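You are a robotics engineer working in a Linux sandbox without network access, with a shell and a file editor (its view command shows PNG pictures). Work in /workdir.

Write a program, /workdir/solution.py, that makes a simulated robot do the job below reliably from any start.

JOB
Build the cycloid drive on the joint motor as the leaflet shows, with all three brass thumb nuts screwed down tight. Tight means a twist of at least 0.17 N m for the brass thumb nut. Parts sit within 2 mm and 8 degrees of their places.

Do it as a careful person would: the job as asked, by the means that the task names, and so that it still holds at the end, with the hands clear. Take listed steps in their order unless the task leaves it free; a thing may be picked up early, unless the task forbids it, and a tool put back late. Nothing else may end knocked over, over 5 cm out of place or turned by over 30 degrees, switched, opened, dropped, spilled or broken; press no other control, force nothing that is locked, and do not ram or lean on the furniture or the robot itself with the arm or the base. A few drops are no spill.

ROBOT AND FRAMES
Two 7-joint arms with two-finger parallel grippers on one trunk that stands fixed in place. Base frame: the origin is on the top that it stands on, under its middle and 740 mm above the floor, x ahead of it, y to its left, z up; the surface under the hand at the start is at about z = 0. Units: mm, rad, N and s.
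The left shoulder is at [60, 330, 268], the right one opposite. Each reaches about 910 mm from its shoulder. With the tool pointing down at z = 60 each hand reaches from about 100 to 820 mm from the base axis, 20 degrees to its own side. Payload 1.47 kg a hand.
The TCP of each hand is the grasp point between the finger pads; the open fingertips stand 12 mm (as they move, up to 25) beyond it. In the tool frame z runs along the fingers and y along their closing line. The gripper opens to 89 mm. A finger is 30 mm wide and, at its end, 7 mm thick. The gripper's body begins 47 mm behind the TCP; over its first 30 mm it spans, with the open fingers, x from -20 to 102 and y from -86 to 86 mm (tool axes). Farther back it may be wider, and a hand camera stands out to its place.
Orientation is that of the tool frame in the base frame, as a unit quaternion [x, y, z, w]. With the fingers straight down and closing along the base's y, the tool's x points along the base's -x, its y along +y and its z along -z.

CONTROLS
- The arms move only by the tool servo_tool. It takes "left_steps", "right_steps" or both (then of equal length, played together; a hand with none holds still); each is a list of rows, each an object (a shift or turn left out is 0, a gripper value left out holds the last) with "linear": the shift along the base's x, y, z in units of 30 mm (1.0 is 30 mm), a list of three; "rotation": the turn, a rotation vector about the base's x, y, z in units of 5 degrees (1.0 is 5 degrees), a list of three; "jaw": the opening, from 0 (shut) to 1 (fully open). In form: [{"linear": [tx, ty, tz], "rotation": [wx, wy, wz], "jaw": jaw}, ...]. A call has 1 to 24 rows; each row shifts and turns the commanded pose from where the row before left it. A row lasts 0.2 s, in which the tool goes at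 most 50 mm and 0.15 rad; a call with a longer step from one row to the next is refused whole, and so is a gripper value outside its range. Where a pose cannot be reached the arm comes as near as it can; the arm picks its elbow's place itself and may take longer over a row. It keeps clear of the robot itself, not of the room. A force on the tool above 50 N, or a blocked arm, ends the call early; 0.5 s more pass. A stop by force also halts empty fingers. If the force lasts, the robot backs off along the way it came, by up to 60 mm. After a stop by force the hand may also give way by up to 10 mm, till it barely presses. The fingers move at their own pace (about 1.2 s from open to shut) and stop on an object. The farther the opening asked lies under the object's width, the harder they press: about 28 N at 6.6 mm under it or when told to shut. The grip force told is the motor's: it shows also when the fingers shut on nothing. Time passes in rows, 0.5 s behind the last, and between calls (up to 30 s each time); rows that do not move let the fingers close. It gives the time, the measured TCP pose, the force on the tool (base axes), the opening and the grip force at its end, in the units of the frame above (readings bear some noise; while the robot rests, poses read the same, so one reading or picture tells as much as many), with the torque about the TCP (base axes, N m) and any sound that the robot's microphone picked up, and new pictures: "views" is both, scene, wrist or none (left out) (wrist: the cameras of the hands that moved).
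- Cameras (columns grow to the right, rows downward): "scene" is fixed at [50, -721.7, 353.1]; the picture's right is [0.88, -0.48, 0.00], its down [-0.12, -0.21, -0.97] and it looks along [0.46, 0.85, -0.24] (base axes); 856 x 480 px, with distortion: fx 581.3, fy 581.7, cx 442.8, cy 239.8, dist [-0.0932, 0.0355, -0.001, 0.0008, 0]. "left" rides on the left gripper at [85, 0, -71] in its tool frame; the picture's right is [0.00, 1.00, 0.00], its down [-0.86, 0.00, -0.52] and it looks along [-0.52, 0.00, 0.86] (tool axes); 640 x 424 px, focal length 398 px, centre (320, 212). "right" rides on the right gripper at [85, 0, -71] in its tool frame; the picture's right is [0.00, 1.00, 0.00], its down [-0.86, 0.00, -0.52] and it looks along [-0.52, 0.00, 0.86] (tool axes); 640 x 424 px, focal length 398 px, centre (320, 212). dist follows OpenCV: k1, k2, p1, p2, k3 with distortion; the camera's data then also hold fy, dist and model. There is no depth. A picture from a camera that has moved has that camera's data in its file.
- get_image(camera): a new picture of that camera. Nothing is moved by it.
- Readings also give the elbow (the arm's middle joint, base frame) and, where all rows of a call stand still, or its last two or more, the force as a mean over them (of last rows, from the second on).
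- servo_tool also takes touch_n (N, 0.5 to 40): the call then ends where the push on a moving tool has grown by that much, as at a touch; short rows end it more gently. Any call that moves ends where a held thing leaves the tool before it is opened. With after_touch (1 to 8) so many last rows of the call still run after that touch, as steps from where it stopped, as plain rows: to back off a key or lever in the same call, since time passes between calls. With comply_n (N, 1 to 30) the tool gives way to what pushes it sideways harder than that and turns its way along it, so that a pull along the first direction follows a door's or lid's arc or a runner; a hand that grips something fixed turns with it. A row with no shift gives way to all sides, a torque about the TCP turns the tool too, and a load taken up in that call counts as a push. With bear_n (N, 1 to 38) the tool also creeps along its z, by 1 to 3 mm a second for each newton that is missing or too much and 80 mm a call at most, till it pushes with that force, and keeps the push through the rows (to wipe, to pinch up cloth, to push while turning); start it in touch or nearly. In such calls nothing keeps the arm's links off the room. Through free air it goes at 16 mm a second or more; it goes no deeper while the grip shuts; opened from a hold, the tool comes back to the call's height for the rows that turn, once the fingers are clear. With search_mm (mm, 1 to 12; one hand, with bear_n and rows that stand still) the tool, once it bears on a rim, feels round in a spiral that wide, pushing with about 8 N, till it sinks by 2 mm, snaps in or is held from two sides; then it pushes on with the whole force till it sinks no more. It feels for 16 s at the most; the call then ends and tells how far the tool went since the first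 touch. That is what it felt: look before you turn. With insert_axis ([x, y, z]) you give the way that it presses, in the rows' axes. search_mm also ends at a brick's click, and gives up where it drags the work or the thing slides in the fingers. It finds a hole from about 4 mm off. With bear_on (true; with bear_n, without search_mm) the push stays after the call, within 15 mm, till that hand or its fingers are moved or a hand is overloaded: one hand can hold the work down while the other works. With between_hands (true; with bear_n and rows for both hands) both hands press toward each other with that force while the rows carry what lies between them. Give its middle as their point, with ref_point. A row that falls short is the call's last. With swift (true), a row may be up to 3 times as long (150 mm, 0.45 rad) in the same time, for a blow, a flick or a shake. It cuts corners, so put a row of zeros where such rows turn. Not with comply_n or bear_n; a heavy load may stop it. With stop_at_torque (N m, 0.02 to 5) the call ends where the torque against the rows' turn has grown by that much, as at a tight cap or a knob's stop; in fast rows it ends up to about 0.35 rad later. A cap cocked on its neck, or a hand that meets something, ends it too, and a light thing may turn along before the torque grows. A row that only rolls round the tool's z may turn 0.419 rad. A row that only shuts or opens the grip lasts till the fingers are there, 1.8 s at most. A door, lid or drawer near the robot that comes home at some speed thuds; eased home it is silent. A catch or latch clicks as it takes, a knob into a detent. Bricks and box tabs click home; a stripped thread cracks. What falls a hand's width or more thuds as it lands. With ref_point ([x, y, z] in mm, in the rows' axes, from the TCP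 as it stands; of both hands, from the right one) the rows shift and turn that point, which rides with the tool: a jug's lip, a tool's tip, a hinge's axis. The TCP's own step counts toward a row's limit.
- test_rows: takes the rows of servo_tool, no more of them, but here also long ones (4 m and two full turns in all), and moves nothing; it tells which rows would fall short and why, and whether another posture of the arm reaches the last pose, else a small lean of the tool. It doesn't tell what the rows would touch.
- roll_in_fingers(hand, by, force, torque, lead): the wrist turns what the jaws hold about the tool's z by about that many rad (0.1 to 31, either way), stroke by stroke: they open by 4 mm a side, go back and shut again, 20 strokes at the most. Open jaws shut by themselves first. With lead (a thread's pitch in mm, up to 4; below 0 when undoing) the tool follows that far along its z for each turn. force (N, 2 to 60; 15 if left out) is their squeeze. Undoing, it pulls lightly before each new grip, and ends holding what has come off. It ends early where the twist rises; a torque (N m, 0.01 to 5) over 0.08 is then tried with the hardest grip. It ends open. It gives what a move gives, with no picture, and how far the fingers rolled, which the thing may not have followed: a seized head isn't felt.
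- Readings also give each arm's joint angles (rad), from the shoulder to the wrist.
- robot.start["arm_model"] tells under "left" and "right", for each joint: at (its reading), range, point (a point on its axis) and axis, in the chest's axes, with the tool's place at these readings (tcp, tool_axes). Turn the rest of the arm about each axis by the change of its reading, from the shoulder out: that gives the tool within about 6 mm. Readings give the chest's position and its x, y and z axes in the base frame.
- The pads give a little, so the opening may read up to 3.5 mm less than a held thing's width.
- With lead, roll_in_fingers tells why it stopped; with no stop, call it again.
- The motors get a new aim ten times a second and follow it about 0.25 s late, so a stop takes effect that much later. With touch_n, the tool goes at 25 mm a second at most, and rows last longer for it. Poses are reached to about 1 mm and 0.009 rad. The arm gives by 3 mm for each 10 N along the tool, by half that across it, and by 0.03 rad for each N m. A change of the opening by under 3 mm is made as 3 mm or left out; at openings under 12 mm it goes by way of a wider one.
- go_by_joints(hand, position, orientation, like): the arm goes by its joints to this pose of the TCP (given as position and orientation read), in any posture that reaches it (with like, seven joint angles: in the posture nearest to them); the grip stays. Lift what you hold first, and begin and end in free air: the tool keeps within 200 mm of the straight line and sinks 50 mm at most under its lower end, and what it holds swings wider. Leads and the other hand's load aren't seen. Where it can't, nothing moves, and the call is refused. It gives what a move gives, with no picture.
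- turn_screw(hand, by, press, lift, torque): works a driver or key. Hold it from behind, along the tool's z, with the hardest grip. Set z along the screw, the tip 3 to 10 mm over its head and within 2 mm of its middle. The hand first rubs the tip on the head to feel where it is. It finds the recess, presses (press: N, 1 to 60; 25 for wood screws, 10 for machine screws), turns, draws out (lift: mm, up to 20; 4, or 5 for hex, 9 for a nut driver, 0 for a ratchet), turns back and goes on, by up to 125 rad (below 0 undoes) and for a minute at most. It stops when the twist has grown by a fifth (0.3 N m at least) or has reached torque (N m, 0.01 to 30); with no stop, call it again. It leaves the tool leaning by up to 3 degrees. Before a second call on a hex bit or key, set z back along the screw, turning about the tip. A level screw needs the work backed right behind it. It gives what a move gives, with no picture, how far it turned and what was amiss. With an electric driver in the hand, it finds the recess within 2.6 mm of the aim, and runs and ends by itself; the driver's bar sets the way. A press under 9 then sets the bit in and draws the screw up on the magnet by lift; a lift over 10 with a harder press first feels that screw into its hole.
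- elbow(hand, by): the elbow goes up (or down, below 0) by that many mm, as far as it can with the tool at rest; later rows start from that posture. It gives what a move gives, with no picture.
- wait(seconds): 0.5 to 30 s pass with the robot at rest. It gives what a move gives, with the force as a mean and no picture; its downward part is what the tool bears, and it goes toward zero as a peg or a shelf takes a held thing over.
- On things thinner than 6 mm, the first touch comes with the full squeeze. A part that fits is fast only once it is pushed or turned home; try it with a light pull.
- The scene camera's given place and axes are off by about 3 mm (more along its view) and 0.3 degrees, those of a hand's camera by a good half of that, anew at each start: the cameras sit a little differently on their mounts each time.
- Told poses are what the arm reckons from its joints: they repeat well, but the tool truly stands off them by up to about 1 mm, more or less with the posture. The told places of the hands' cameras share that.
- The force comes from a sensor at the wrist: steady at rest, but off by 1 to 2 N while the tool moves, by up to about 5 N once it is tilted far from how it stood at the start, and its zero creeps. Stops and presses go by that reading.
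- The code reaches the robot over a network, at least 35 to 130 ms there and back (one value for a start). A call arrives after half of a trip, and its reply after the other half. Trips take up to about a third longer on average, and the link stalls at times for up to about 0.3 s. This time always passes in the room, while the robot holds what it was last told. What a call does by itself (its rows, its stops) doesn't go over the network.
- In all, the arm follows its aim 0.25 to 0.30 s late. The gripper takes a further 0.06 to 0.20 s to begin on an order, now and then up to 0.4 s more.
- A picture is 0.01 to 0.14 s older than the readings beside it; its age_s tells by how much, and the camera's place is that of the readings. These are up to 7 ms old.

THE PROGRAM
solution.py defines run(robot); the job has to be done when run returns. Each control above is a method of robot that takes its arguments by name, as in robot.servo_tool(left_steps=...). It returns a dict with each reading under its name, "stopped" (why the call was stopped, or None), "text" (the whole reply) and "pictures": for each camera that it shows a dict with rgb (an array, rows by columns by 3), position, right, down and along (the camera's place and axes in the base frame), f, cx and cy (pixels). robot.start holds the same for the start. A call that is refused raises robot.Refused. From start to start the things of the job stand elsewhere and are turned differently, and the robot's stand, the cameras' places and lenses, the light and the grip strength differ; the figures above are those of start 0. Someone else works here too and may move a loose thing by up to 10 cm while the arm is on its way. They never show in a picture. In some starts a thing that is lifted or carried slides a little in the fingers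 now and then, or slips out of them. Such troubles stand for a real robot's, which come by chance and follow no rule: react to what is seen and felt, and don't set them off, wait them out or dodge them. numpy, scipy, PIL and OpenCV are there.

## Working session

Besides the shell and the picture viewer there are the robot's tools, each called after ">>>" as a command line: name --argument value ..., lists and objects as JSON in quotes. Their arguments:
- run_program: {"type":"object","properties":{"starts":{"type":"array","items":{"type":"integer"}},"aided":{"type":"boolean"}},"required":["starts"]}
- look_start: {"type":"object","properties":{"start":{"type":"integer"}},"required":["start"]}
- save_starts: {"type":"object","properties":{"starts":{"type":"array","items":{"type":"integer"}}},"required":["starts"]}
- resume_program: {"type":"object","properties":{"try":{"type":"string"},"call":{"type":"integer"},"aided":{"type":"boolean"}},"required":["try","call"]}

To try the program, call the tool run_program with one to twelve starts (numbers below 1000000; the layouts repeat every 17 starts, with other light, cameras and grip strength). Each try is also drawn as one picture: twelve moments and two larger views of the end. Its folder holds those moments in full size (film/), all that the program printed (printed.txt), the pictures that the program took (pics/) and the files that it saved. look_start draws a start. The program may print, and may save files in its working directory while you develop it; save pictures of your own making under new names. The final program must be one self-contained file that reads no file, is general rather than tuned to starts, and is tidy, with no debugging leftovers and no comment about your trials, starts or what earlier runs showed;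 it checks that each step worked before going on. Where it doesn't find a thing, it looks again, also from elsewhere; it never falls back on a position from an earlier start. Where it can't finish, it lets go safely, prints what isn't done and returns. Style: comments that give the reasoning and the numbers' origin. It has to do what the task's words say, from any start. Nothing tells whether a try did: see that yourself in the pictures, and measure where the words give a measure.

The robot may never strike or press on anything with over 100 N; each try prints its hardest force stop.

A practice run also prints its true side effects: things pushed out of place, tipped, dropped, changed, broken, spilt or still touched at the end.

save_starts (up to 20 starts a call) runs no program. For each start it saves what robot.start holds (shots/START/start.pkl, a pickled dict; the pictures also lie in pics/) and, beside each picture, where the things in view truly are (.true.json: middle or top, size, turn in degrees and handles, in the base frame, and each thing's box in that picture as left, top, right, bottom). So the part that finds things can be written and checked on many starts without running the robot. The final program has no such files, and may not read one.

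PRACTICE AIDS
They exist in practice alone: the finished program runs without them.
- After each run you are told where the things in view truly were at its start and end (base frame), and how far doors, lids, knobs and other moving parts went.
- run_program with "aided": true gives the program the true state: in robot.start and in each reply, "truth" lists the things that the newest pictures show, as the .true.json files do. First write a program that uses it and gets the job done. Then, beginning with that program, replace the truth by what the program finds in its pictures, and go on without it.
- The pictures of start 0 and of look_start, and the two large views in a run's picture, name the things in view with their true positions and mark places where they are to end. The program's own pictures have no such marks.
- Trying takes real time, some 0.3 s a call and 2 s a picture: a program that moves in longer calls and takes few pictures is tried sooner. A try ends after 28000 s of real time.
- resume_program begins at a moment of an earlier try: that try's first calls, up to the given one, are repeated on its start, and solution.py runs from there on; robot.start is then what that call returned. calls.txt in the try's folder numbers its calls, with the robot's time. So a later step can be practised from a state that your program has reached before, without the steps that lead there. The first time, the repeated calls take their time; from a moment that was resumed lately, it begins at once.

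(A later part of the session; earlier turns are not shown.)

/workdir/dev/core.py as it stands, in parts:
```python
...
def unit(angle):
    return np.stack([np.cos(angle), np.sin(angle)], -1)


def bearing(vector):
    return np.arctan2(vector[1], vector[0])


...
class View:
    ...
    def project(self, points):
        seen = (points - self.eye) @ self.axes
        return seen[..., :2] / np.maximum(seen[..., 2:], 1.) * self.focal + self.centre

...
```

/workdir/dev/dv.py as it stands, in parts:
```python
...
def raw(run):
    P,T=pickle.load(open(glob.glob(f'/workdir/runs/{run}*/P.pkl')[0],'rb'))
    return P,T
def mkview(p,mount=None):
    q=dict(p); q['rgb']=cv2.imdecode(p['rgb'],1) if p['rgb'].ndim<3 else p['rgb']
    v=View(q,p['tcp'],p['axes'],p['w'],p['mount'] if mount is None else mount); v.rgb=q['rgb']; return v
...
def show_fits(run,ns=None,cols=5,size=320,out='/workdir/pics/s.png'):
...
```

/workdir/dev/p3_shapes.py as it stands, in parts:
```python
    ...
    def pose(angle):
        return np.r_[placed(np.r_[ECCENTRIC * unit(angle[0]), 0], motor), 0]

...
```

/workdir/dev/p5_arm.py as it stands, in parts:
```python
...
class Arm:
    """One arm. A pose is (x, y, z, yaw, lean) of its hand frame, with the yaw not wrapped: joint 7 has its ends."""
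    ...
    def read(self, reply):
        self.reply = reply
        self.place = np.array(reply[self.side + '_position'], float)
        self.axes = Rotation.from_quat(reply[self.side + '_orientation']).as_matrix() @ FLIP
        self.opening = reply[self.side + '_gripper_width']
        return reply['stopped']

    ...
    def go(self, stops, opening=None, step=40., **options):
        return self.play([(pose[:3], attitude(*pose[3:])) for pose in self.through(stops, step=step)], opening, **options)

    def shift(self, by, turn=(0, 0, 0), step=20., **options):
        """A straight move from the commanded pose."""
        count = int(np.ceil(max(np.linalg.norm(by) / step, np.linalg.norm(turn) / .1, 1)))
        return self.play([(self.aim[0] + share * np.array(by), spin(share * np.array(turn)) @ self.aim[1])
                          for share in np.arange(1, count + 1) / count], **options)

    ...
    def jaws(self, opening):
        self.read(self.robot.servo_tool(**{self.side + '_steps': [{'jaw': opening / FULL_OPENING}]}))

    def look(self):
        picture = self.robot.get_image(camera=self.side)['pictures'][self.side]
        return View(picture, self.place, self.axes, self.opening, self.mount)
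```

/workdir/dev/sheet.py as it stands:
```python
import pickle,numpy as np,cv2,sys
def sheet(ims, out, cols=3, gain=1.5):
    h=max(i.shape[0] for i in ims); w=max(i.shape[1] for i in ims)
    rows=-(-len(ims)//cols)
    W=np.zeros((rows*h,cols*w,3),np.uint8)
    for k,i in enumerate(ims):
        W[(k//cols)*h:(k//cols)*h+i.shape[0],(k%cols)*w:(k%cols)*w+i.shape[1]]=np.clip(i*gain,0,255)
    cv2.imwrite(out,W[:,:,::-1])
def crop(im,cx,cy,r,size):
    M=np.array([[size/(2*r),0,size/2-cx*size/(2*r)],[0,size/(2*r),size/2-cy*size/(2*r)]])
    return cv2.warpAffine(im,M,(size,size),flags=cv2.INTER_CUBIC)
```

```bash
cd /workdir/dev; cat p6_job.py; cat tail.py mk.sh dv.py ed.py
```

```text
# ---------------------------------------------------------------- the workplace

PARKED = {'left': (400, 340, 330, 0, 0), 'right': (400, -340, 330, 0, 0)}
# Poses for the survey, all above the leaflet's top. Two rows: one looks back at the arms' feet, one ahead.
SURVEY = {'left': [(540, 330, 340, 0, .35), (540, 80, 340, 0, .35), (340, 80, 330, -.3, 0), (340, 340, 330, 0, 0)],
          'right': [(540, -260, 340, 0, .35), (540, -40, 340, 0, .35), (340, -80, 330, .3, 0), (340, -300, 330, 0, 0)]}
ABOVE_MOTOR = 106  # a carried part's underside passes the hub's shaft, the highest point, by 8 mm
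MARGIN = 8  # kept from everything on the way


class Workplace:
    """What stands where, and how the hands get about without touching it."""

    def __init__(self, robot):
        self.robot = robot
        self.arms = [Arm(robot, side) for side in SHOULDER]
        self.busy = None
        self.motor = self.leaflet = None
        self.loose, self.built, self.mistaken = [], [], []
        self.wanted = dict.fromkeys(KINDS, 1) | {'roller': len(PINS), 'nut': len(POSTS)}

    def clearance(self, points, poses, besides=None):
        """The least gap between these points of the hand frame and the things round them, over all poses."""
        solids = np.concatenate([ROBOT, solids_at(MOTOR_SOLIDS, self.motor)]
                                + [part.solids() for part in self.loose + self.built if part is not besides])
        least = 30.
        for pose in poses:
            at = pose[:3] + points @ attitude(*pose[3:]).T
            x, y, radius, bottom, top = solids[(solids[:, 4] > at[:, 2].min() - least) & (
                np.linalg.norm(solids[:, :2] - pose[:2], axis=1) < solids[:, 2] + 150 + 200 * abs(pose[4]))].T
            aside = np.hypot(at[:, :1] - x, at[:, 1:2] - y) - radius
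            above = np.maximum(at[:, 2:] - top, bottom - at[:, 2:])
            back, across, z = ((at - self.leaflet[:3]) @ spin([0, 0, self.leaflet[3]])).T
            sheet = np.max([abs(across) - 218, (z - (back + 5) * LEAFLET_SLOPE) / np.hypot(1, LEAFLET_SLOPE), z - 267], 0)
            least = min(np.maximum(aside, above).min(initial=least), sheet.min(), z[points[:, 2] > 40].min(initial=least))
        return least

    def route(self, arm, goal, points):
        """The lowest clear way to the goal, as a list of stops, or None."""
        start = arm.pose()
        margin = min(MARGIN, self.clearance(points, [start, goal]) - .5)
        middle = (start + goal) / 2
        middle[:2] = arm.shoulder + 360 * unit(arm.outward(middle))
        for vias in ([], [middle]):
            for height in np.arange(max(start[2], goal[2]), 365, 30):
                stops = [np.r_[pose[:2], height, pose[3:]] for pose in (start, *vias, goal)] + [goal]
                if self.clearance(points, arm.through(stops, step=20)) >= margin:
                    return stops
        return None

    def travel(self, arm, goal, opening=None, load=()):
        stops = self.route(arm, np.array(goal, float), np.concatenate([hand_points(max(arm.opening, opening or 0)), *load]))
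        return 'no clear way' if stops is None else arm.go(stops, opening)

    def engage(self, arm):
        """Only one arm works at a time; the other waits high up on its own side."""
        if self.busy not in (None, arm):
            self.park(self.busy)
        self.busy = arm

    def park(self, arm):
        pose, goal = arm.pose(), np.array(PARKED[arm.side], float)
        if self.motor is None or self.travel(arm, goal):
            arm.go([np.r_[pose[:2], max(pose[2], 340), pose[3:]], goal + [0, 0, 10, 0, 0]])
        self.busy = None

    def overview(self, arm, shift):
        """Pictures of this arm's half of the table, with the fingers shut so that they hide little."""
        self.engage(arm)
        self.park(arm)
        views = []
        for pose in SURVEY[arm.side]:
            arm.go([pose + np.r_[shift, 0, 0, 0]], opening=0)
            views.append(arm.look())
        self.park(arm)
        return views

    def survey(self):
        """Finds all loose parts anew. While any is missing, it adds views from other places."""
        views = []
        for shift in ((0, 0), (-25, 70), (30, -70)):
            fresh = [(arm, self.overview(arm, shift)) for arm in self.arms]
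            views += [view for _, some in fresh for view in some]
            if self.motor is None:
                if not self.find_fixed_things(views):
                    continue
                self.sort_out(views)
                for arm, some in fresh:
                    self.calibrate(arm)
                    for view in some:
                        view.remount(arm.mount)
            self.sort_out(views)
            if len(self.loose) == sum(self.wanted.values()):
                return
        if self.motor is None:
            raise Trouble('the motor was not found')

    def find_fixed_things(self, views):
        place, quality = find_motor(views)
        if quality > .3:
            self.motor = np.r_[place, 0, 0]
            self.leaflet, _ = find_leaflet(views, self.motor)
        return self.motor is not None

    def sort_out(self, views):
        # The parts lie within arm's length round the motor; farther to the right begins another job's rig.
        zone = (abs(TABLE[..., 1] - self.motor[1]) < 520) & (TABLE[..., 0] > 40)
        for place in self.mistaken:
            zone &= np.linalg.norm(TABLE - place, axis=2) > 12
        self.loose = find_parts(views, [open_table(view, self.motor, self.leaflet) for view in views], self.wanted, zone)

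    def calibrate(self, arm):
        """Looks at the motor from all round. Each arm keeps its own figure of it, so that its own errors cancel."""
        self.engage(arm)
        views = []
        for turn in (-1.9, -.65, .65, 1.9):
            yaw = arm.outward(self.motor) + turn
            if not self.travel(arm, [*(self.motor[:2] + 25 * unit(yaw)), 195, yaw, 0], opening=0):
                views.append(arm.look())
        if len(views) < 2:
            raise Trouble(f'the {arm.side} hand could not look at the motor')
        quarters = [search(views[0], motor_shape, self.motor + [0, 0, 0, k * TURN / 4], 10, np.linspace(-.15, .15, 7), 2) for k in range(4)]
        arm.motor, arm.mount, share = max((calibrate(views, pose) for pose in quarters), key=lambda result: result[2])
        if share < .4:
            raise Trouble('the motor does not look as expected')
        self.motor = arm.motor
        for view in views:
            view.remount(arm.mount)
        self.cam = find_cam(views, arm.motor)


# ---------------------------------------------------------------- the job

class Job(Workplace):
    def grasps(self, part, leans):
        """Ways to grip the part, the best first: (arm, the poses of the approach from far to near)."""
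        kind, found = part.kind, []
        points = hand_points(kind.width + 10)
        for arm in self.arms:
            for lean in leans:
                for turn in np.radians(np.arange(-150, 151, 15)):
                    yaw = arm.outward(part.pose) + turn
                    axes = attitude(yaw, lean)
                    # A leaning hand grips with the lower corner of its fingertips.
                    touch = axes @ [-12 * np.sign(lean), 0, -tip_reach(kind.width)]
                    grip = np.r_[np.r_[part.pose[:2], kind.tips + 3 * abs(np.sin(lean))] - touch, yaw, lean]
                    wrist = np.hypot(*((grip[:3] + 250 * axes[:, 2])[:2] - arm.shoulder))
                    if not 205 < wrist < 690:  # nearer, the elbow is at its end; farther, the arm is stretched
                        continue
                    poses = [grip + np.r_[back * axes[:, 2], 0, 0] for back in (160, 95, 35, 0)]
                    gap = self.clearance(points, poses, besides=part)
                    if gap > 2:
                        cost = abs(wrist - 380) / 60 + 2 * (arm is not self.busy) + abs(turn) + 4 * abs(lean) - min(gap, 12)
                        found.append((cost, arm, poses))
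        return [way[1:] for way in sorted(found, key=lambda way: way[0])]

    def approach(self, part):
        """Brings a hand to where it looks down on the part; upright if possible, else leaning."""
        opening = part.kind.width + 10
        for leans in ([0], [-.3, -.45, -.6, -.7, .5, .75, 1.]):
            ways = self.grasps(part, leans)
            for arm in dict.fromkeys(arm for arm, _ in ways):
                self.engage(arm)
                for poses in [poses for its, poses in ways if its is arm][:40]:
                    stops = self.route(arm, poses[0], hand_points(max(opening, arm.opening)))
                    if stops and arm.reaches(stops + poses[-1:]) and not arm.go(stops, opening):
                        return arm, poses
        return None, None

    def grip(self, arm, poses, part):
        """Takes the part by the planned approach. Gives its pose in the hand frame, or None if it is not there."""
        kind, views = part.kind, [arm.look()]
        pose, share = locate(views[0], part.name, part.pose, 9, swing=.25 if part.name == 'cover' else kind.period / 2)
        if share < .35:
            return None
        arm.go([poses[2] + np.r_[pose[:2] - part.pose[:2], 0, 0, 0]])
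        views.append(arm.look())  # a last look: someone may have moved it meanwhile
        nearer, share = locate(views[1], part.name, pose, 3)
        if share < .3:
            return None
        pose, _ = fit(views, kind.shape, nearer, (3, 3, .4, .05))
        goal = poses[3] + np.r_[pose[:2] - part.pose[:2], 0, 0, 0]
        arm.home_in(goal + poses[2] - poses[3])
        stopped = arm.shift(goal[:3] - arm.place - np.r_[goal[:2] - arm.place[:2], 0] * (goal[4] == 0), step=5, touch_n=6)
        if not stopped:
            arm.jaws(0)
            if self.holds(arm, kind):
                return np.r_[(pose[:3] - arm.place) @ arm.axes * [1, 0, 1], pose[3] - goal[3]]
        arm.jaws(kind.width + 10)
        return None

    @staticmethod
    def holds(arm, kind):
        return abs(arm.opening - kind.width + 1) < 3

    def take(self, name):
        """Picks up a part of this name with an upright hand. Gives the arm and the part's pose in its hand frame."""
        misses = []
        for _ in range(10):
            parts = sorted((part for part in self.loose if part.name == name), key=lambda part: np.hypot(*(part.pose - self.motor)[:2]))
            for part in parts:
                arm, poses = self.approach(part)
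                if arm:
                    break
            else:
                misses.append(None)
                if sum(place is None for place in misses) > 2:
                    break
                self.survey()
                continue
            held = self.grip(arm, poses, part)
            if held is None:
                arm.go([poses[0]])
                if any(place is not None and np.hypot(*(place - part.pose[:2])) < 6 for place in misses):
                    self.mistaken.append(part.pose[:2])
                misses.append(part.pose[:2])
                self.survey()
                continue
            self.loose.remove(part)
            if poses[0][4] == 0:
                return arm, self.in_fingers(arm, name, held, 2, (1, .5, .3, .05))
            arm.go([poses[3] + [0, 0, 6, 0, 0], poses[1]], step=20)
            self.set_aside(arm, name, held)
        raise Trouble(f'no {name} could be picked up')

    def in_fingers(self, arm, name, held, reach, spread):
        pose, share = locate(arm.look().in_hand(), name, held, reach, spread, swing=.1)
        return pose if share > .25 else held

    def set_aside(self, arm, name, held):
        """Puts the held part down at a free place where an upright hand can take it."""
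        kind, start = KINDS[name], arm.pose()
        size = max(np.hypot(x, y) + radius for x, y, radius, _, _ in kind.solids)
        room, hand = drum(0, 0, size, 0, 30), hand_points(kind.width + 10)
        room = np.r_[room, room * [.5, .5, 1]]
        offset = attitude(0, start[4]) @ held[:3]
        load = drum(*offset[:2], size, offset[2], offset[2] + 10) @ attitude(0, start[4])
        spots = [arm.shoulder + radius * unit(angle) for radius in range(250, 520, 25) for angle in np.arange(-1.3, 1.3, .08)]
        spots = [spot for spot in spots if abs(spot[1] - self.motor[1]) < 380 and spot[0] > 180]
        for spot in sorted(spots, key=lambda spot: np.hypot(*(spot - start[:2]))):
            yaw = start[3] + arm.outward(spot) - arm.outward(start)
            down = np.r_[np.r_[spot, 0] - attitude(yaw, start[4]) @ held[:3], yaw, start[4]]
            over, away = down + [0, 0, 60, 0, 0], down + np.r_[80 * attitude(*down[3:])[:, 2], 0, 0]
            if self.clearance(room, [np.r_[spot, 0, 0, 0]]) < 25 or self.clearance(hand, [down, over, away]) < 6:
                continue
            stops = self.route(arm, over, np.r_[hand, load])
            if stops and arm.reaches(stops + [down, away]):
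                arm.go(stops + [down + [0, 0, 8, 0, 0]], step=25)
                arm.shift([0, 0, -11], step=2, touch_n=4)
                kept = self.holds(arm, kind)
                arm.jaws(kind.width + 10)
                arm.go([away])
                if kept:
                    self.loose.append(Part(name, [*spot, 0, held[3] + yaw]))
                else:
                    self.survey()
                return
        raise Trouble(f'there is no free place to put the {name} down')

    @staticmethod
    def hand_for(held, seat, yaw):
        """The hand's pose that brings the held part to its seat, turned as near to this yaw as the part allows."""
        return np.r_[seat[:3] - attitude(yaw) @ held[:3], yaw, 0]

    def carry(self, arm, name, held, seat):
        """Brings the held part over its seat, with the fingers turned to where they have room. Gives the hand's yaw."""
        kind, start = KINDS[name], arm.pose()
        step = kind.period or TURN / 48
        yaws = arm.outward(seat) + wrap(seat[3] - held[3] - arm.outward(seat) + np.arange(0, TURN - .01, step))
        hand = hand_points(kind.width + 5)
        load = np.concatenate([drum(*solid) for solid in solids_at(kind.solids, held)])

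        def cost(yaw):
            gap = self.clearance(hand[hand[:, 2] > -tip_reach(kind.width) + 1], [self.hand_for(held, seat, yaw)])
            return abs(yaw - arm.outward(seat)) + .3 * abs(yaw - start[3]) - 3 * min(gap, 3.5)

        arm.shift([0, 0, 25])
        for yaw in sorted(yaws[abs(yaws - arm.outward(seat)) < 2.4], key=cost):
            if not self.holds(arm, kind):
                return None
            down = self.hand_for(held, seat, yaw)
            stops = self.route(arm, down + [0, 0, ABOVE_MOTOR - seat[2], 0, 0], np.r_[hand, load])
            if stops and arm.reaches(stops + [down]) and not arm.go(stops):
                return yaw
        if self.holds(arm, kind):
            raise Trouble(f'the {name} could not be brought to the motor')
        return None

    def insert(self, arm, name, held, seat, yaw):
        """Lowers the part onto its seat by touch. Tells whether it got there."""
        kind = KINDS[name]
        for _ in range(3):
            held = self.in_fingers(arm, name, held, 6, (2, .5, .5, .05))
            if kind.period:
                yaw += wrap(seat[3] - held[3] - yaw, kind.period)
            down = self.hand_for(held, seat, yaw)

            def proud():
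                return arm.place[2] - down[2]

            entry = down + [0, 0, kind.entry + 5 - kind.seat, 0, 0]
            if not arm.go([np.r_[down[:2], arm.aim[0][2], down[3:]], entry], step=5, touch_n=6):
                arm.home_in(entry)
                arm.shift([0, 0, -proud() - 3], step=3, touch_n=4)
            if proud() > 2.5 and self.holds(arm, kind):
                arm.call(self.robot.servo_tool, **{arm.side + '_steps': [{}] * 4}, bear_n=12, search_mm=3)
            if not self.holds(arm, kind):
                return False
            if proud() <= 2.5 and np.hypot(*(arm.place - down[:3])[:2]) < 4:  # farther off, it sank beside its pin
                return True
            arm.shift([0, 0, ABOVE_MOTOR - kind.seat - proud()], step=10)
        return False

    def screw_down(self, arm):
        for _ in range(8):
            stopped = arm.call(self.robot.roll_in_fingers, hand=arm.side, by=25, force=15, torque=.25, lead=1)
            if stopped:
                return 'twist' in stopped
        return False

    def sits(self, arm, name, seat):
        pose, share = locate(arm.look(), name, seat, 1, (.5, .5, 2, .05))
        return share > .25 and abs(pose[2] - seat[2]) < 3.5

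    def build(self, name, at, yaw=0.):
        """Puts one part on the motor; at and yaw are its place in the motor's frame."""
        kind = KINDS[name]
        for _ in range(5):
            arm, held = self.take(name)
            seat = np.r_[placed(np.r_[at, kind.seat], arm.motor), arm.motor[3] + yaw]
            heading = self.carry(arm, name, held, seat)
            if heading is None or not self.insert(arm, name, held, seat, heading):
                if self.holds(arm, kind):
                    self.set_aside(arm, name, held)
                else:
                    self.survey()
                continue
            if name == 'nut':
                if not self.screw_down(arm):
                    raise Trouble('a nut did not get tight')
                seat[2] = 77
            else:
                arm.jaws(kind.width + 5)
            arm.shift([0, 0, 150 - arm.place[2] + 20 * (name == 'hub')])
            if self.sits(arm, name, seat):
                self.built.append(Part(name, seat))
                self.wanted[name] -= 1
                return
            raise Trouble(f'the {name} does not sit in its place')
        raise Trouble(f'the {name} could not be put in its place')

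    def assemble(self):
        for arm in self.arms:
            pose = arm.pose()
            arm.go([np.r_[pose[:2], 340, pose[3:]]])
        for arm in self.arms:
            self.park(arm)
        self.survey()
        for pin in PINS:
            self.build('roller', pin)
        # Along the cam the disc has a hollow against the rollers; it turns back by a seventh of the cam's turn.
        offset, lobe = ECCENTRIC * unit(self.cam), (np.pi - self.cam) / 7
        self.build('small bearing', offset)
        self.build('disc', offset, lobe)
        self.build('hub', (0, 0), lobe)
        self.build('large bearing', (0, 0))
        self.build('cover', (0, 0))
        for post in POSTS:
            self.build('nut', post)


def run(robot):
    job = Job(robot)
    try:
        job.assemble()
        print('The drive is built and its three nuts are tight.')
    except (Trouble, robot.Refused) as trouble:
        print(f'Not finished: {trouble}. Still to be put on:', {name: count for name, count in job.wanted.items() if count})
    if job.busy:
        job.park(job.busy)


# ======== development logging
import pickle, time
np.set_printoptions(suppress=True, precision=2, linewidth=200)
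LOG=open('log.txt','w'); PICS={}; TRUTH={}; STATE={'t':0,'n':0}
def log(*a): print(f"[{STATE['n']} {STATE['t']:.0f}]",*a,file=LOG,flush=True)
def _wrap(owner,name,show):
    f=owner[name] if isinstance(owner,dict) else getattr(owner,name)
    def g(*a,**k):
        r=f(*a,**k); m=show(r,*a,**k)
        if m is not None: log(name,m)
        return r
    if isinstance(owner,dict): owner[name]=g
    else: setattr(owner,name,g)
class Spy:
    def __init__(s,r): s.r=r; s.start=r.start; s.Refused=r.Refused
    def __getattr__(s,n):
        def f(**k):
            o=getattr(s.r,n)(**k); STATE['t']=o.get('t',STATE['t']); STATE['n']+=1
            for t in o.get('truth',[]) or []: TRUTH[t['name'],tuple(t['centre']),t['yaw'],t.get('tilt')]=dict(t,n=STATE['n'])
            side=k.get('hand') or ('left' if 'left_steps' in k else 'right')
            if n=='get_image': STATE['pic']=o['pictures'][k['camera']]; STATE['truth']=o.get('truth')
            elif n=='test_rows':
                if 'every' not in o['text']: log('  test',o['text'][:110])
            elif o.get('stopped') or n!='servo_tool' or 'sound' in o['text']:
                log('  ',n,side,{a:b for a,b in k.items() if 'steps' not in a and a!='hand'},o[side+'_position'],o[side+'_force'],o[side+'_gripper_width'],(o['stopped'] or '')[:90],[l for l in o['text'].split('\n') if any(w in l for w in ('sound','rolled','went'))])
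            return o
        return f
def _look(v,arm):
    p=dict(STATE['pic']); p.update(tcp=arm.place,axes=arm.axes,w=arm.opening,side=arm.side,mount=arm.mount,truth=STATE['truth']); PICS[STATE['n']]=p; v.n=STATE['n']
_wrap(Arm,'look',_look)
def _locate(r,view,name,pose,reach,*a,**k):
    PICS[view.n].setdefault('fits',[]).append((name,np.array(pose),r[0],r[1],bool(np.linalg.norm(view.eye[:2]-[85,0])<8)))
    return f'{name} from {np.array(pose)} d {r[0]-pose} share {r[1]:.2f}'
_wrap(globals(),'locate',_locate)
_wrap(Arm,'home_in',lambda r,a,g:f'{a.place-g[:3]}' if abs((a.place-g[:3])[:2]).max()>.6 else None)
_wrap(Workplace,'calibrate',lambda r,j,a:f'{a.side} motor {a.motor[:2]} {a.motor[3]:.4f} mount {a.mount} cam {np.degrees(wrap(j.cam)):.1f} leaflet {j.leaflet}')
_wrap(globals(),'calibrate',lambda r,*a:None)
_wrap(Workplace,'sort_out',lambda r,j,v:f'{len(j.loose)}/{sum(j.wanted.values())} '+' '.join(f'{p.name[:2]}({p.pose[0]:.0f},{p.pose[1]:.0f})' for p in j.loose))
_wrap(Job,'approach',lambda r,j,p:f'{p.name} {p.pose} '+(f'{r[0].side} {r[1][-1]} q {r[0].reply[r[0].side+"_joint angles"]}' if r[0] else 'NONE'))
_wrap(Job,'grip',lambda r,j,a,po,p:f'{r} w {a.opening} at {a.place}')
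_wrap(Job,'insert',lambda r,j,a,n,h,s,y:f'{n} {r} yaw {y:.2f} proud {a.place[2]+h[2]-s[2]:.1f} off {(a.place+a.axes@h[:3]-s[:3])[:2]} w {a.opening}')
_wrap(Job,'set_aside',lambda r,j,*a:f'{j.loose[-1].pose}')
_run=run
def run(robot):
    t0=time.process_time()
    try: _run(Spy(robot))
    finally:
        for p in PICS.values(): p['rgb']=cv2.imencode('.png',p['rgb'])[1]
        pickle.dump((PICS,list(TRUTH.values())),open('P.pkl','wb')); log('cpu',time.process_time()-t0)
cd /workdir/dev; cat p1_base.py p2_view.py p3_shapes.py p4_survey.py p5_arm.py p6_job.py > core.py; cat core.py tail.py $1 > ../solution.py; python3 -m pyflakes core.py 2>/dev/null || python3 -c "import core"
import pickle,glob,sys,time
from sheet import *
exec(open('/workdir/dev/core.py').read())
np.set_printoptions(suppress=True, precision=2, linewidth=190)
def raw(run):
    P,T=pickle.load(open(glob.glob(f'/workdir/runs/{run}*/P.pkl')[0],'rb'))
    return P,T
def mkview(p,mount=None):
    q=dict(p); q['rgb']=cv2.imdecode(p['rgb'],1) if p['rgb'].ndim<3 else p['rgb']
    v=View(q,p['tcp'],p['axes'],p['w'],p['mount'] if mount is None else mount); v.rgb=q['rgb']; return v
def overlay(v,shape,pose,size=400,r=None,gain=150,label=''):
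    pts,px,n,looks=sighted(v,shape,pose); sh,st=nearest_edges(v,px,n,looks,2)
    if not len(px): px=v.project(pose[None,:3]); r=r or 80
    c=(px.min(0)+px.max(0))/2; r=r or np.ptp(px,axis=0).max()*.62+6
    im=np.ascontiguousarray(np.clip(crop(v.image*(.75+.25*v.free[...,None]).astype('f4'),c[0],c[1],r,size)*gain,0,255).astype(np.uint8))
    for p,s,w in zip(px,sh,st):
        q=(p-c)*size/(2*r)+size/2; cv2.circle(im,tuple(int(x) for x in np.round(q)),1,(0,255,0) if w>2*FAINT and abs(s)<1.2 else (255,0,255),-1)
    cv2.putText(im,label,(3,14),0,.45,(255,255,0))
    return im
def show_fits(run,ns=None,cols=5,size=320,out='/workdir/pics/s.png'):
    P,T=raw(run); ims=[]
    for n,p in P.items():
        if ns is None or n in ns:
            for name,p0,p1,sh,hand in p.get('fits',[]):
                v=mkview(p)
                if hand: v.in_hand()
                ims.append(overlay(v,KINDS[name].shape,p1,size,label=f'{n} {name} {sh:.2f}'))
    sheet(ims,out,cols,1)
def sub(file,old,new,count=1):
    s=open('/workdir/dev/'+file).read()
    assert s.count(old)>=1,(file,old)
    assert count==0 or s.count(old)==count,(file,old,s.count(old))
    open('/workdir/dev/'+file,'w').write(s.replace(old,new))
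def between(file,a,b,new):
    s=open('/workdir/dev/'+file).read(); i=s.index(a); j=s.index(b,i+1) if b else len(s)
    open('/workdir/dev/'+file,'w').write(s[:i]+new+s[j:])
```

```bash
cd /workdir/dev; sed -n 200,260p ../runs/013_start1/log.txt | cut -c1-220; cat > t1.py <<'E'
exec(open('/workdir/dev/dv.py').read())
show_fits('013',[246,249,251,257,261,266,283,285,288,292,326,330,338,344,398],cols=5,size=360)
P,T=raw('013')
for t in T:
    if 'hub' in t['name'] or 'disc' in t['name']: print(t['n'],t['name'],t['centre'],t['yaw'],t.get('tilt'))
print(T[0])
E
python3 t1.py
```

```text
[444 855] approach nut [203.66  92.82   0.    -0.45] right [203.66  92.82  28.1    1.24   0.  ] q [0.66, -0.042, 0.581, 2.201, 0.023, 0.974, -0.021]
[445 855] locate nut from [203.66  92.82   0.    -0.45] d [ 4.69  1.02 -0.    0.  ] share 0.91
[447 856] locate nut from [208.34  93.84  -0.    -0.45] d [ 0.23 -0.11 -0.    0.  ] share 0.91
[452 862] grip [ -0.4    0.   -28.47  -1.69] w 23.0 at [209.4  93.9  28.4]
[453 862] locate nut from [ -0.4    0.   -28.47  -1.69] d [-0.09 -0.26 -0.07  0.  ] share 0.85
[457 865] locate nut from [ -0.5   -0.26 -28.54  -1.69] d [-0.4  -0.12 -0.25  0.  ] share 0.85
[460 870]    servo_tool right {'touch_n': 4} [304.7, 85.5, 111.4] [0.2, 0.4, 0.6] 23.0 stopped in row 5 (right hand): the force on the tool changed by as much as was asked; the  []
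[460 870] insert nut True yaw 1.04 proud 0.6 off [0.39 0.17] w 23.0
[461 931]    roll_in_fingers right {'by': 25, 'force': 15, 'torque': 0.25, 'lead': 1} [304.2, 84.9, 108.8] [0.3, 0.2, 0.3] 35.5  ['fingers rolled: 18.326']
[462 991]    roll_in_fingers right {'by': 25, 'force': 15, 'torque': 0.25, 'lead': 1} [304.1, 84.6, 105.9] [0.2, 0.3, -0.1] 35.5  ['fingers rolled: 15.708']
[463 1039]    roll_in_fingers right {'by': 25, 'force': 15, 'torque': 0.25, 'lead': 1} [303.7, 85.0, 103.8] [0.2, 0.4, 0.1] 35.2 the twist at the wrist rose to the torque asked for ['fingers rolled: 6.685']
[465 1040] locate nut from [304.3   84.85  77.     0.  ] d [ 0.   -0.33 -0.83  0.  ] share 0.83
[468 1048] approach nut [313.25 416.01   0.    -0.89] left [313.25 416.01  28.1    0.33   0.  ] q [0.518, -0.944, -0.735, 2.714, -0.6, 1.285, 0.557]
[469 1048] locate nut from [313.25 416.01   0.    -0.89] d [ 0.43 -2.05 -0.    0.  ] share 0.89
[471 1050] locate nut from [313.68 413.96  -0.    -0.88] d [-0.32  0.31 -0.    0.  ] share 0.89
[473 1053] grip [ -0.27   0.   -28.46  -1.21] w 23.7 at [313.9 413.9  28.5]
[474 1053] locate nut from [ -0.27   0.   -28.46  -1.21] d [ 0.39 -0.17 -0.1   0.  ] share 0.86
[478 1059] locate nut from [  0.11  -0.17 -28.56  -1.21] d [ 0.76 -0.27 -0.22  0.  ] share 0.79
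[480 1062]    servo_tool left {'touch_n': 4} [302.2, -23.4, 115.3] [2.5, 0.4, -1.3] 23.7 stopped in row 5 (left hand): the force on the tool changed by as much as was asked; the c []
[481 1069]    servo_tool left {'bear_n': 12, 'search_mm': 3} [303.3, -24.1, 110.4] [1.3, 0.0, 0.4] 23.0 stopped in row 4 (left hand): it sank and bears again, or is held from two sides; the comm ['the left tool went sinc
[481 1069] insert nut True yaw -1.02 proud -0.5 off [1.1  0.19] w 23.0
[482 1130]    roll_in_fingers left {'by': 25, 'force': 15, 'torque': 0.25, 'lead': 1} [303.7, -24.1, 106.9] [0.7, -0.2, -0.5] 35.5  ['fingers rolled: 18.326']
[483 1191]    roll_in_fingers left {'by': 25, 'force': 15, 'torque': 0.25, 'lead': 1} [303.3, -23.9, 102.7] [0.5, 0.1, -0.5] 35.2  ['fingers rolled: 15.708']
[484 1237]    roll_in_fingers left {'by': 25, 'force': 15, 'torque': 0.25, 'lead': 1} [303.2, -24.0, 101.9] [0.9, 0.0, -0.4] 35.2 the twist at the wrist rose to the torque asked for ['fingers rolled: 5.096']
[486 1238] locate nut from [301.8  -24.43  77.    -0.  ] d [ 0.54 -1.   -0.43  0.  ] share 0.89
[487 1243] cpu 20.319185951
236 lobed disc [347.0, -124.0, 9.0] -70.0 0
257 output hub [331.0, -236.0, 25.0] 86.0 0
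238 lobed disc [347.0, -124.0, 34.0] -70.0 0
240 lobed disc [333.0, 28.0, 115.0] -37.0 0
242 lobed disc [333.0, 28.0, 74.0] -38.0 0
269 lobed disc [334.0, 28.0, 55.0] -38.0 0
259 output hub [331.0, -236.0, 50.0] 86.0 0
261 output hub [334.0, 30.0, 131.0] 130.0 0
262 output hub [334.0, 29.0, 94.0] 133.0 0
264 output hub [335.0, 30.0, 79.0] 133.0 0
266 output hub [335.0, 30.0, 132.0] 133.0 0
267 output hub [335.0, 30.0, 94.0] 129.0 2
268 output hub [335.0, 30.0, 79.0] 129.0 1
269 output hub [335.0, 30.0, 78.0] 125.0 2
274 lobed disc [333.0, 28.0, 55.0] -39.0 0
271 output hub [327.0, 31.0, 125.0] 127.0 1
272 output hub [334.0, 30.0, 94.0] 130.0 1
274 output hub [335.0, 30.0, 79.0] 130.0 1
339 lobed disc [334.0, 28.0, 55.0] -40.0 0
276 output hub [333.0, 24.0, 126.0] 128.0 9
277 output hub [327.0, -103.0, 32.0] 116.0 9
278 output hub [327.0, -103.0, 28.0] 116.0 8
288 output hub [328.0, -103.0, 25.0] 115.0 0
290 output hub [328.0, -103.0, 50.0] 115.0 0
292 output hub [335.0, 31.0, 131.0] 130.0 0
293 output hub [335.0, 30.0, 94.0] 134.0 0
294 output hub [335.0, 31.0, 95.0] 134.0 0
295 output hub [335.0, 30.0, 95.0] 134.0 0
296 output hub [335.0, 30.0, 79.0] 134.0 0
311 output hub [335.0, 30.0, 79.0] 135.0 0
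299 output hub [335.0, 30.0, 131.0] 135.0 0
302 output hub [335.0, 30.0, 95.0] 134.0 1
301 output hub [334.0, 31.0, 95.0] 134.0 1
303 output hub [334.0, 31.0, 94.0] 134.0 1
304 output hub [335.0, 30.0, 79.0] 134.0 1
305 output hub [335.0, 30.0, 79.0] 136.0 0
307 output hub [335.0, 30.0, 132.0] 136.0 0
308 output hub [335.0, 30.0, 95.0] 136.0 0
309 output hub [335.0, 30.0, 95.0] 135.0 0
312 output hub [335.0, 29.0, 132.0] 135.0 0
313 output hub [335.0, 30.0, 132.0] 135.0 0
314 output hub [201.0, 17.0, 34.0] 150.0 0
315 output hub [202.0, 17.0, 25.0] 150.0 0
326 output hub [202.0, 17.0, 25.0] 151.0 0
328 output hub [203.0, 18.0, 51.0] 151.0 0
330 output hub [334.0, 28.0, 130.0] 153.0 0
331 output hub [334.0, 29.0, 94.0] 154.0 0
332 output hub [335.0, 29.0, 93.0] 154.0 0
333 output hub [334.0, 30.0, 95.0] 154.0 0
334 output hub [335.0, 29.0, 94.0] 154.0 0
335 output hub [335.0, 30.0, 79.0] 154.0 0
336 output hub [335.0, 30.0, 79.0] 153.0 1
338 output hub [335.0, 30.0, 132.0] 153.0 1
339 output hub [335.0, 31.0, 95.0] 159.0 1
340 lobed disc [334.0, 28.0, 55.0] -43.0 0
340 output hub [335.0, 30.0, 78.0] 159.0 2
487 lobed disc [335.0, 28.0, 55.0] -43.0 0
341 output hub [335.0, 30.0, 73.0] 159.0 1
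394 output hub [335.0, 30.0, 73.0] 160.0 0
487 output hub [335.0, 30.0, 73.0] 161.0 0
{'name': 'bronze roller', 'centre': [448.0, 132.0, 7.0], 'size': [14.0, 14.0, 14.0], 'yaw': -132.0, 'tilt': 0, 'foot_top_z': [0.0, 14.0], 'n': 71}
```

View /workdir/pics/s.png

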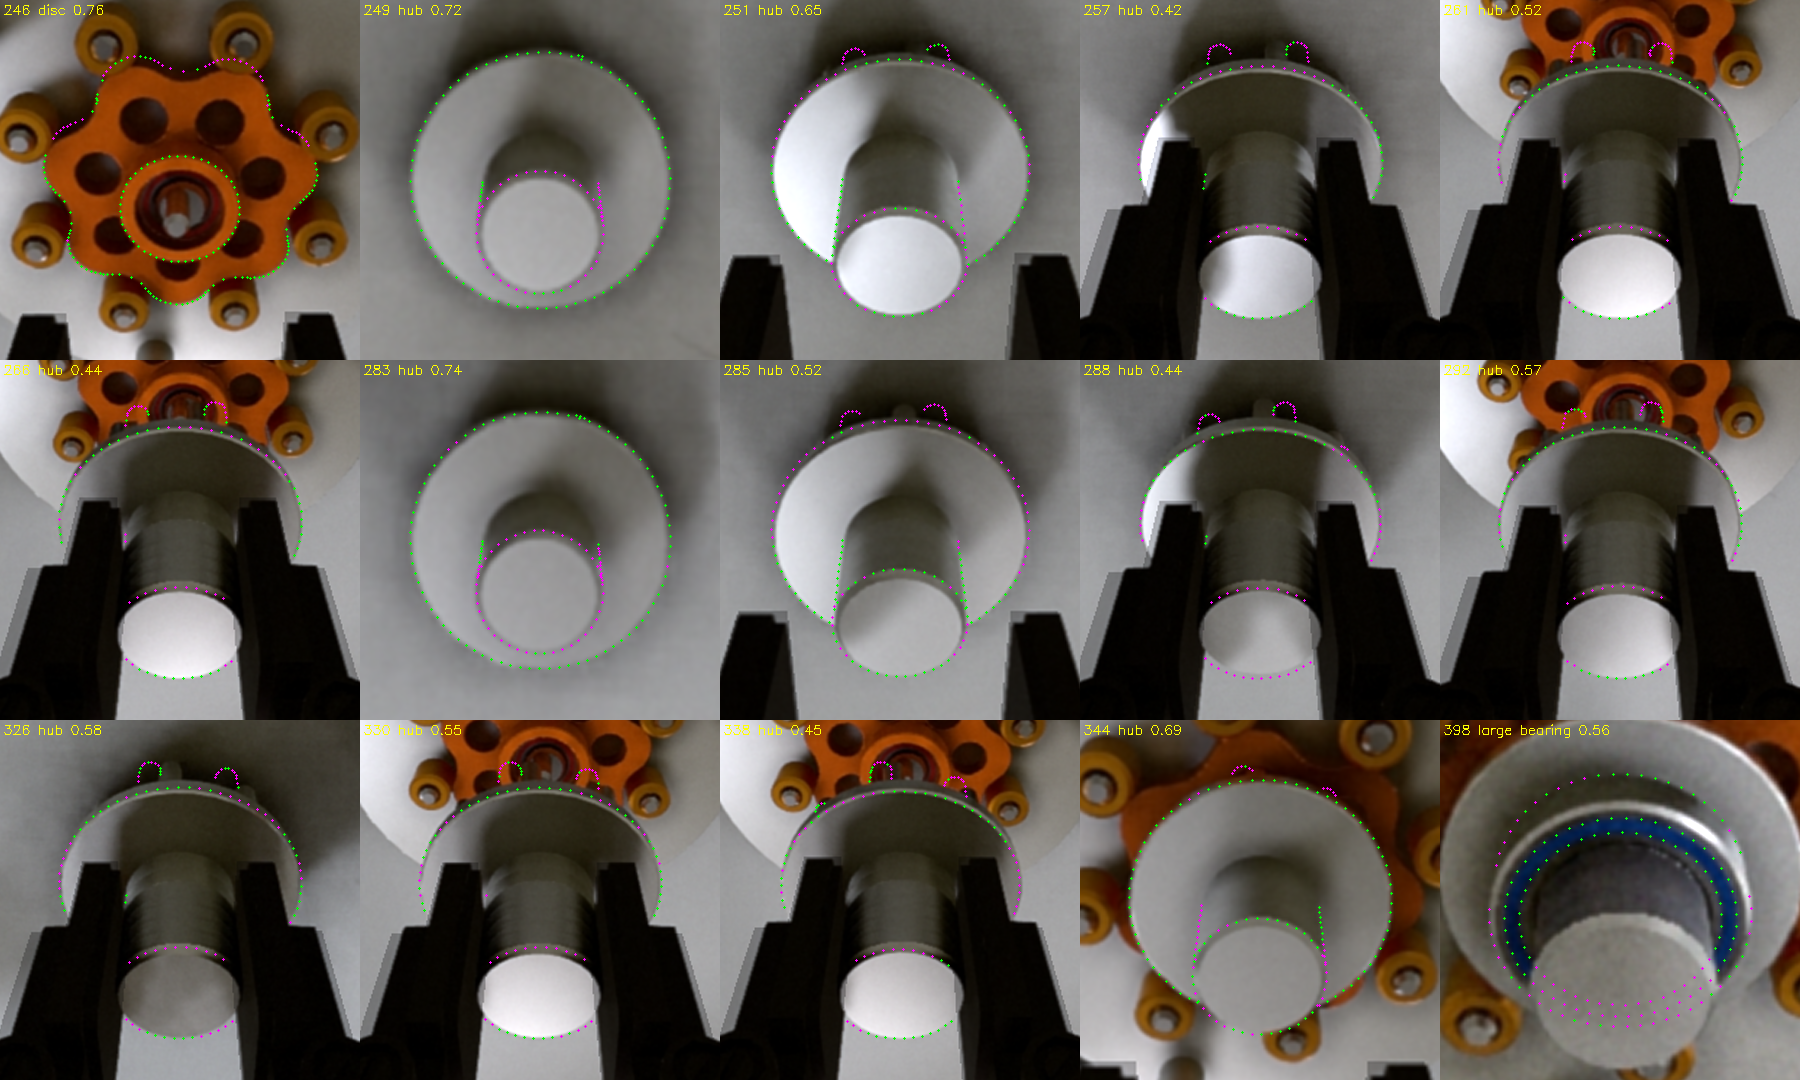

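```bash
cd /workdir/dev; sed -n 254,262p ../runs/013_start1/calls.txt | cut -c1-160; cat > exp_hub.py <<'E'
def _run(robot):
    a=Arm(robot,'right'); a.mount=np.array([1.19,0.38,3.3,-1.54,1.48,0.57])
    for dz in (20,20,30,40):
        a.shift([0,0,dz]); a.look()
    a.shift([0,0,0],[0,0,-.8]); a.look()
    a.shift([0,0,-108]); a.jaws(34)
    for k in range(3):
        a.shift([0,0,0],[0,0,.3]); a.jaws(0); a.shift([0,0,60]); a.look(); a.shift([0,0,-60]); a.jaws(34)
    p=a.pose(); h=np.array([332.4,-235.5,10])
    a.shift([0,0,80]); a.jaws(0)
    for lean,back,z in ((0,60,70),(-.3,40,90),(-.5,40,110)):
        a.go([np.r_[h[:2]+back*unit(p[3]),z,p[3],lean]]); a.look()
E
sh mk.sh exp_hub.py
```

```text
254 347.1 s servo_tool
255 349.4 s servo_tool
256 350.8 s servo_tool
257 350.8 s get_image
258 352.1 s servo_tool
259 352.2 s test_rows
260 355.2 s servo_tool
261 355.3 s get_image
262 357.8 s servo_tool
```

>>> resume_program --try "runs/013_start1" --call 256 --aided true

```text
start 1: the program ran to its end; ended at 386 s after 38 calls; force stops 0; side effects: none; picture: runs/014_start1/film.png
truly, at the start (base frame, mm): bronze roller middle [448.0, 132.0, 7.0], turned -132.0 degrees; bronze roller middle [381.0, 278.0, 7.0], turned -77.0 degrees; bronze roller middle [196.0, 221.0, 7.0], turned -14.0 degrees; bronze roller middle [323.0, 224.0, 7.0], turned -44.0 degrees; bronze roller middle [523.0, 53.0, 7.0], turned -118.0 degrees; bronze roller middle [491.0, -8.0, 7.0], turned -136.0 degrees; bronze roller middle [277.0, 272.0, 7.0], turned 82.0 degrees; bronze roller middle [470.0, 45.0, 7.0], turned 144.0 degrees; small bearing middle [141.0, 55.0, 7.0], turned -31.0 degrees; large bearing middle [136.0, -182.0, 5.0], turned 144.0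 degrees; lobed disc middle [347.0, -124.0, 9.0], turned -70.0 degrees; output hub middle [331.0, -236.0, 25.0], turned 86.0 degrees; three-armed cover middle [474.0, -185.0, 9.0], turned -94.0 degrees; brass thumb nut middle [277.0, 149.0, 7.0], turned -88.0 degrees; brass thumb nut middle [315.0, 416.0, 7.0], turned 179.0 degrees; brass thumb nut middle [208.0, 93.0, 7.0], turned -30.0 degrees
truly, at the end (base frame, mm): bronze roller middle [363.0, 58.0, 53.0], turned -148.0 degrees; bronze roller middle [364.0, 2.0, 53.0], turned -119.0 degrees; bronze roller middle [295.0, 30.0, 53.0], turned -64.0 degrees; bronze roller middle [307.0, 59.0, 53.0], turned -53.0 degrees; bronze roller middle [335.0, 70.0, 53.0], turned -141.0 degrees; bronze roller middle [335.0, -10.0, 53.0], turned 64.0 degrees; bronze roller middle [375.0, 30.0, 53.0], turned 111.0 degrees; large bearing middle [136.0, -182.0, 5.0], turned 144.0 degrees; lobed disc middle [334.0, 28.0, 55.0], turned -38.0 degrees; output hub middle [331.0, -237.0, 25.0], turned 41.0 degrees; three-armed cover middle [474.0, -185.0, 9.0], turned -94.0 degrees; brass thumb nut middle [277.0, 149.0, 7.0], turned -88.0 degrees; brass thumb nut middle [315.0, 416.0, 7.0], turned 179.0 degrees; brass thumb nut middle [208.0, 93.0, 7.0], turned -30.0 degrees; cycloid drive leaflet middle [660.0, 13.0, 133.0], turned -88.0 degrees
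```

```bash
cd /workdir/dev; cat > t1.py <<'E'
exec(open('/workdir/dev/dv.py').read())
P,T=raw('014'); ims=[]
for n,p in P.items():
    v=mkview(p); t=[t for t in p['truth'] if 'hub' in t['name']]
    if p['w']>10: c=v.project((p['tcp']+[0,0,-40])[None])[0]; r=95
    else: c=v.project(np.array([[332.4,-235.5,20]]))[0]; r=90
    im=np.ascontiguousarray(np.clip(crop(v.image,c[0],c[1],r,400)*170,0,255).astype(np.uint8))
    cv2.putText(im,f"{n} z{p['tcp'][2]:.0f} yaw {t[0]['yaw'] if t else ''} hand {np.degrees(bearing(p['axes'][:,1]))-90:.0f}",(3,14),0,.45,(255,255,0)); ims.append(im)
sheet(ims,'/workdir/pics/s.png',4,1)
E
python3 t1.py
```

```text
(no output)
```

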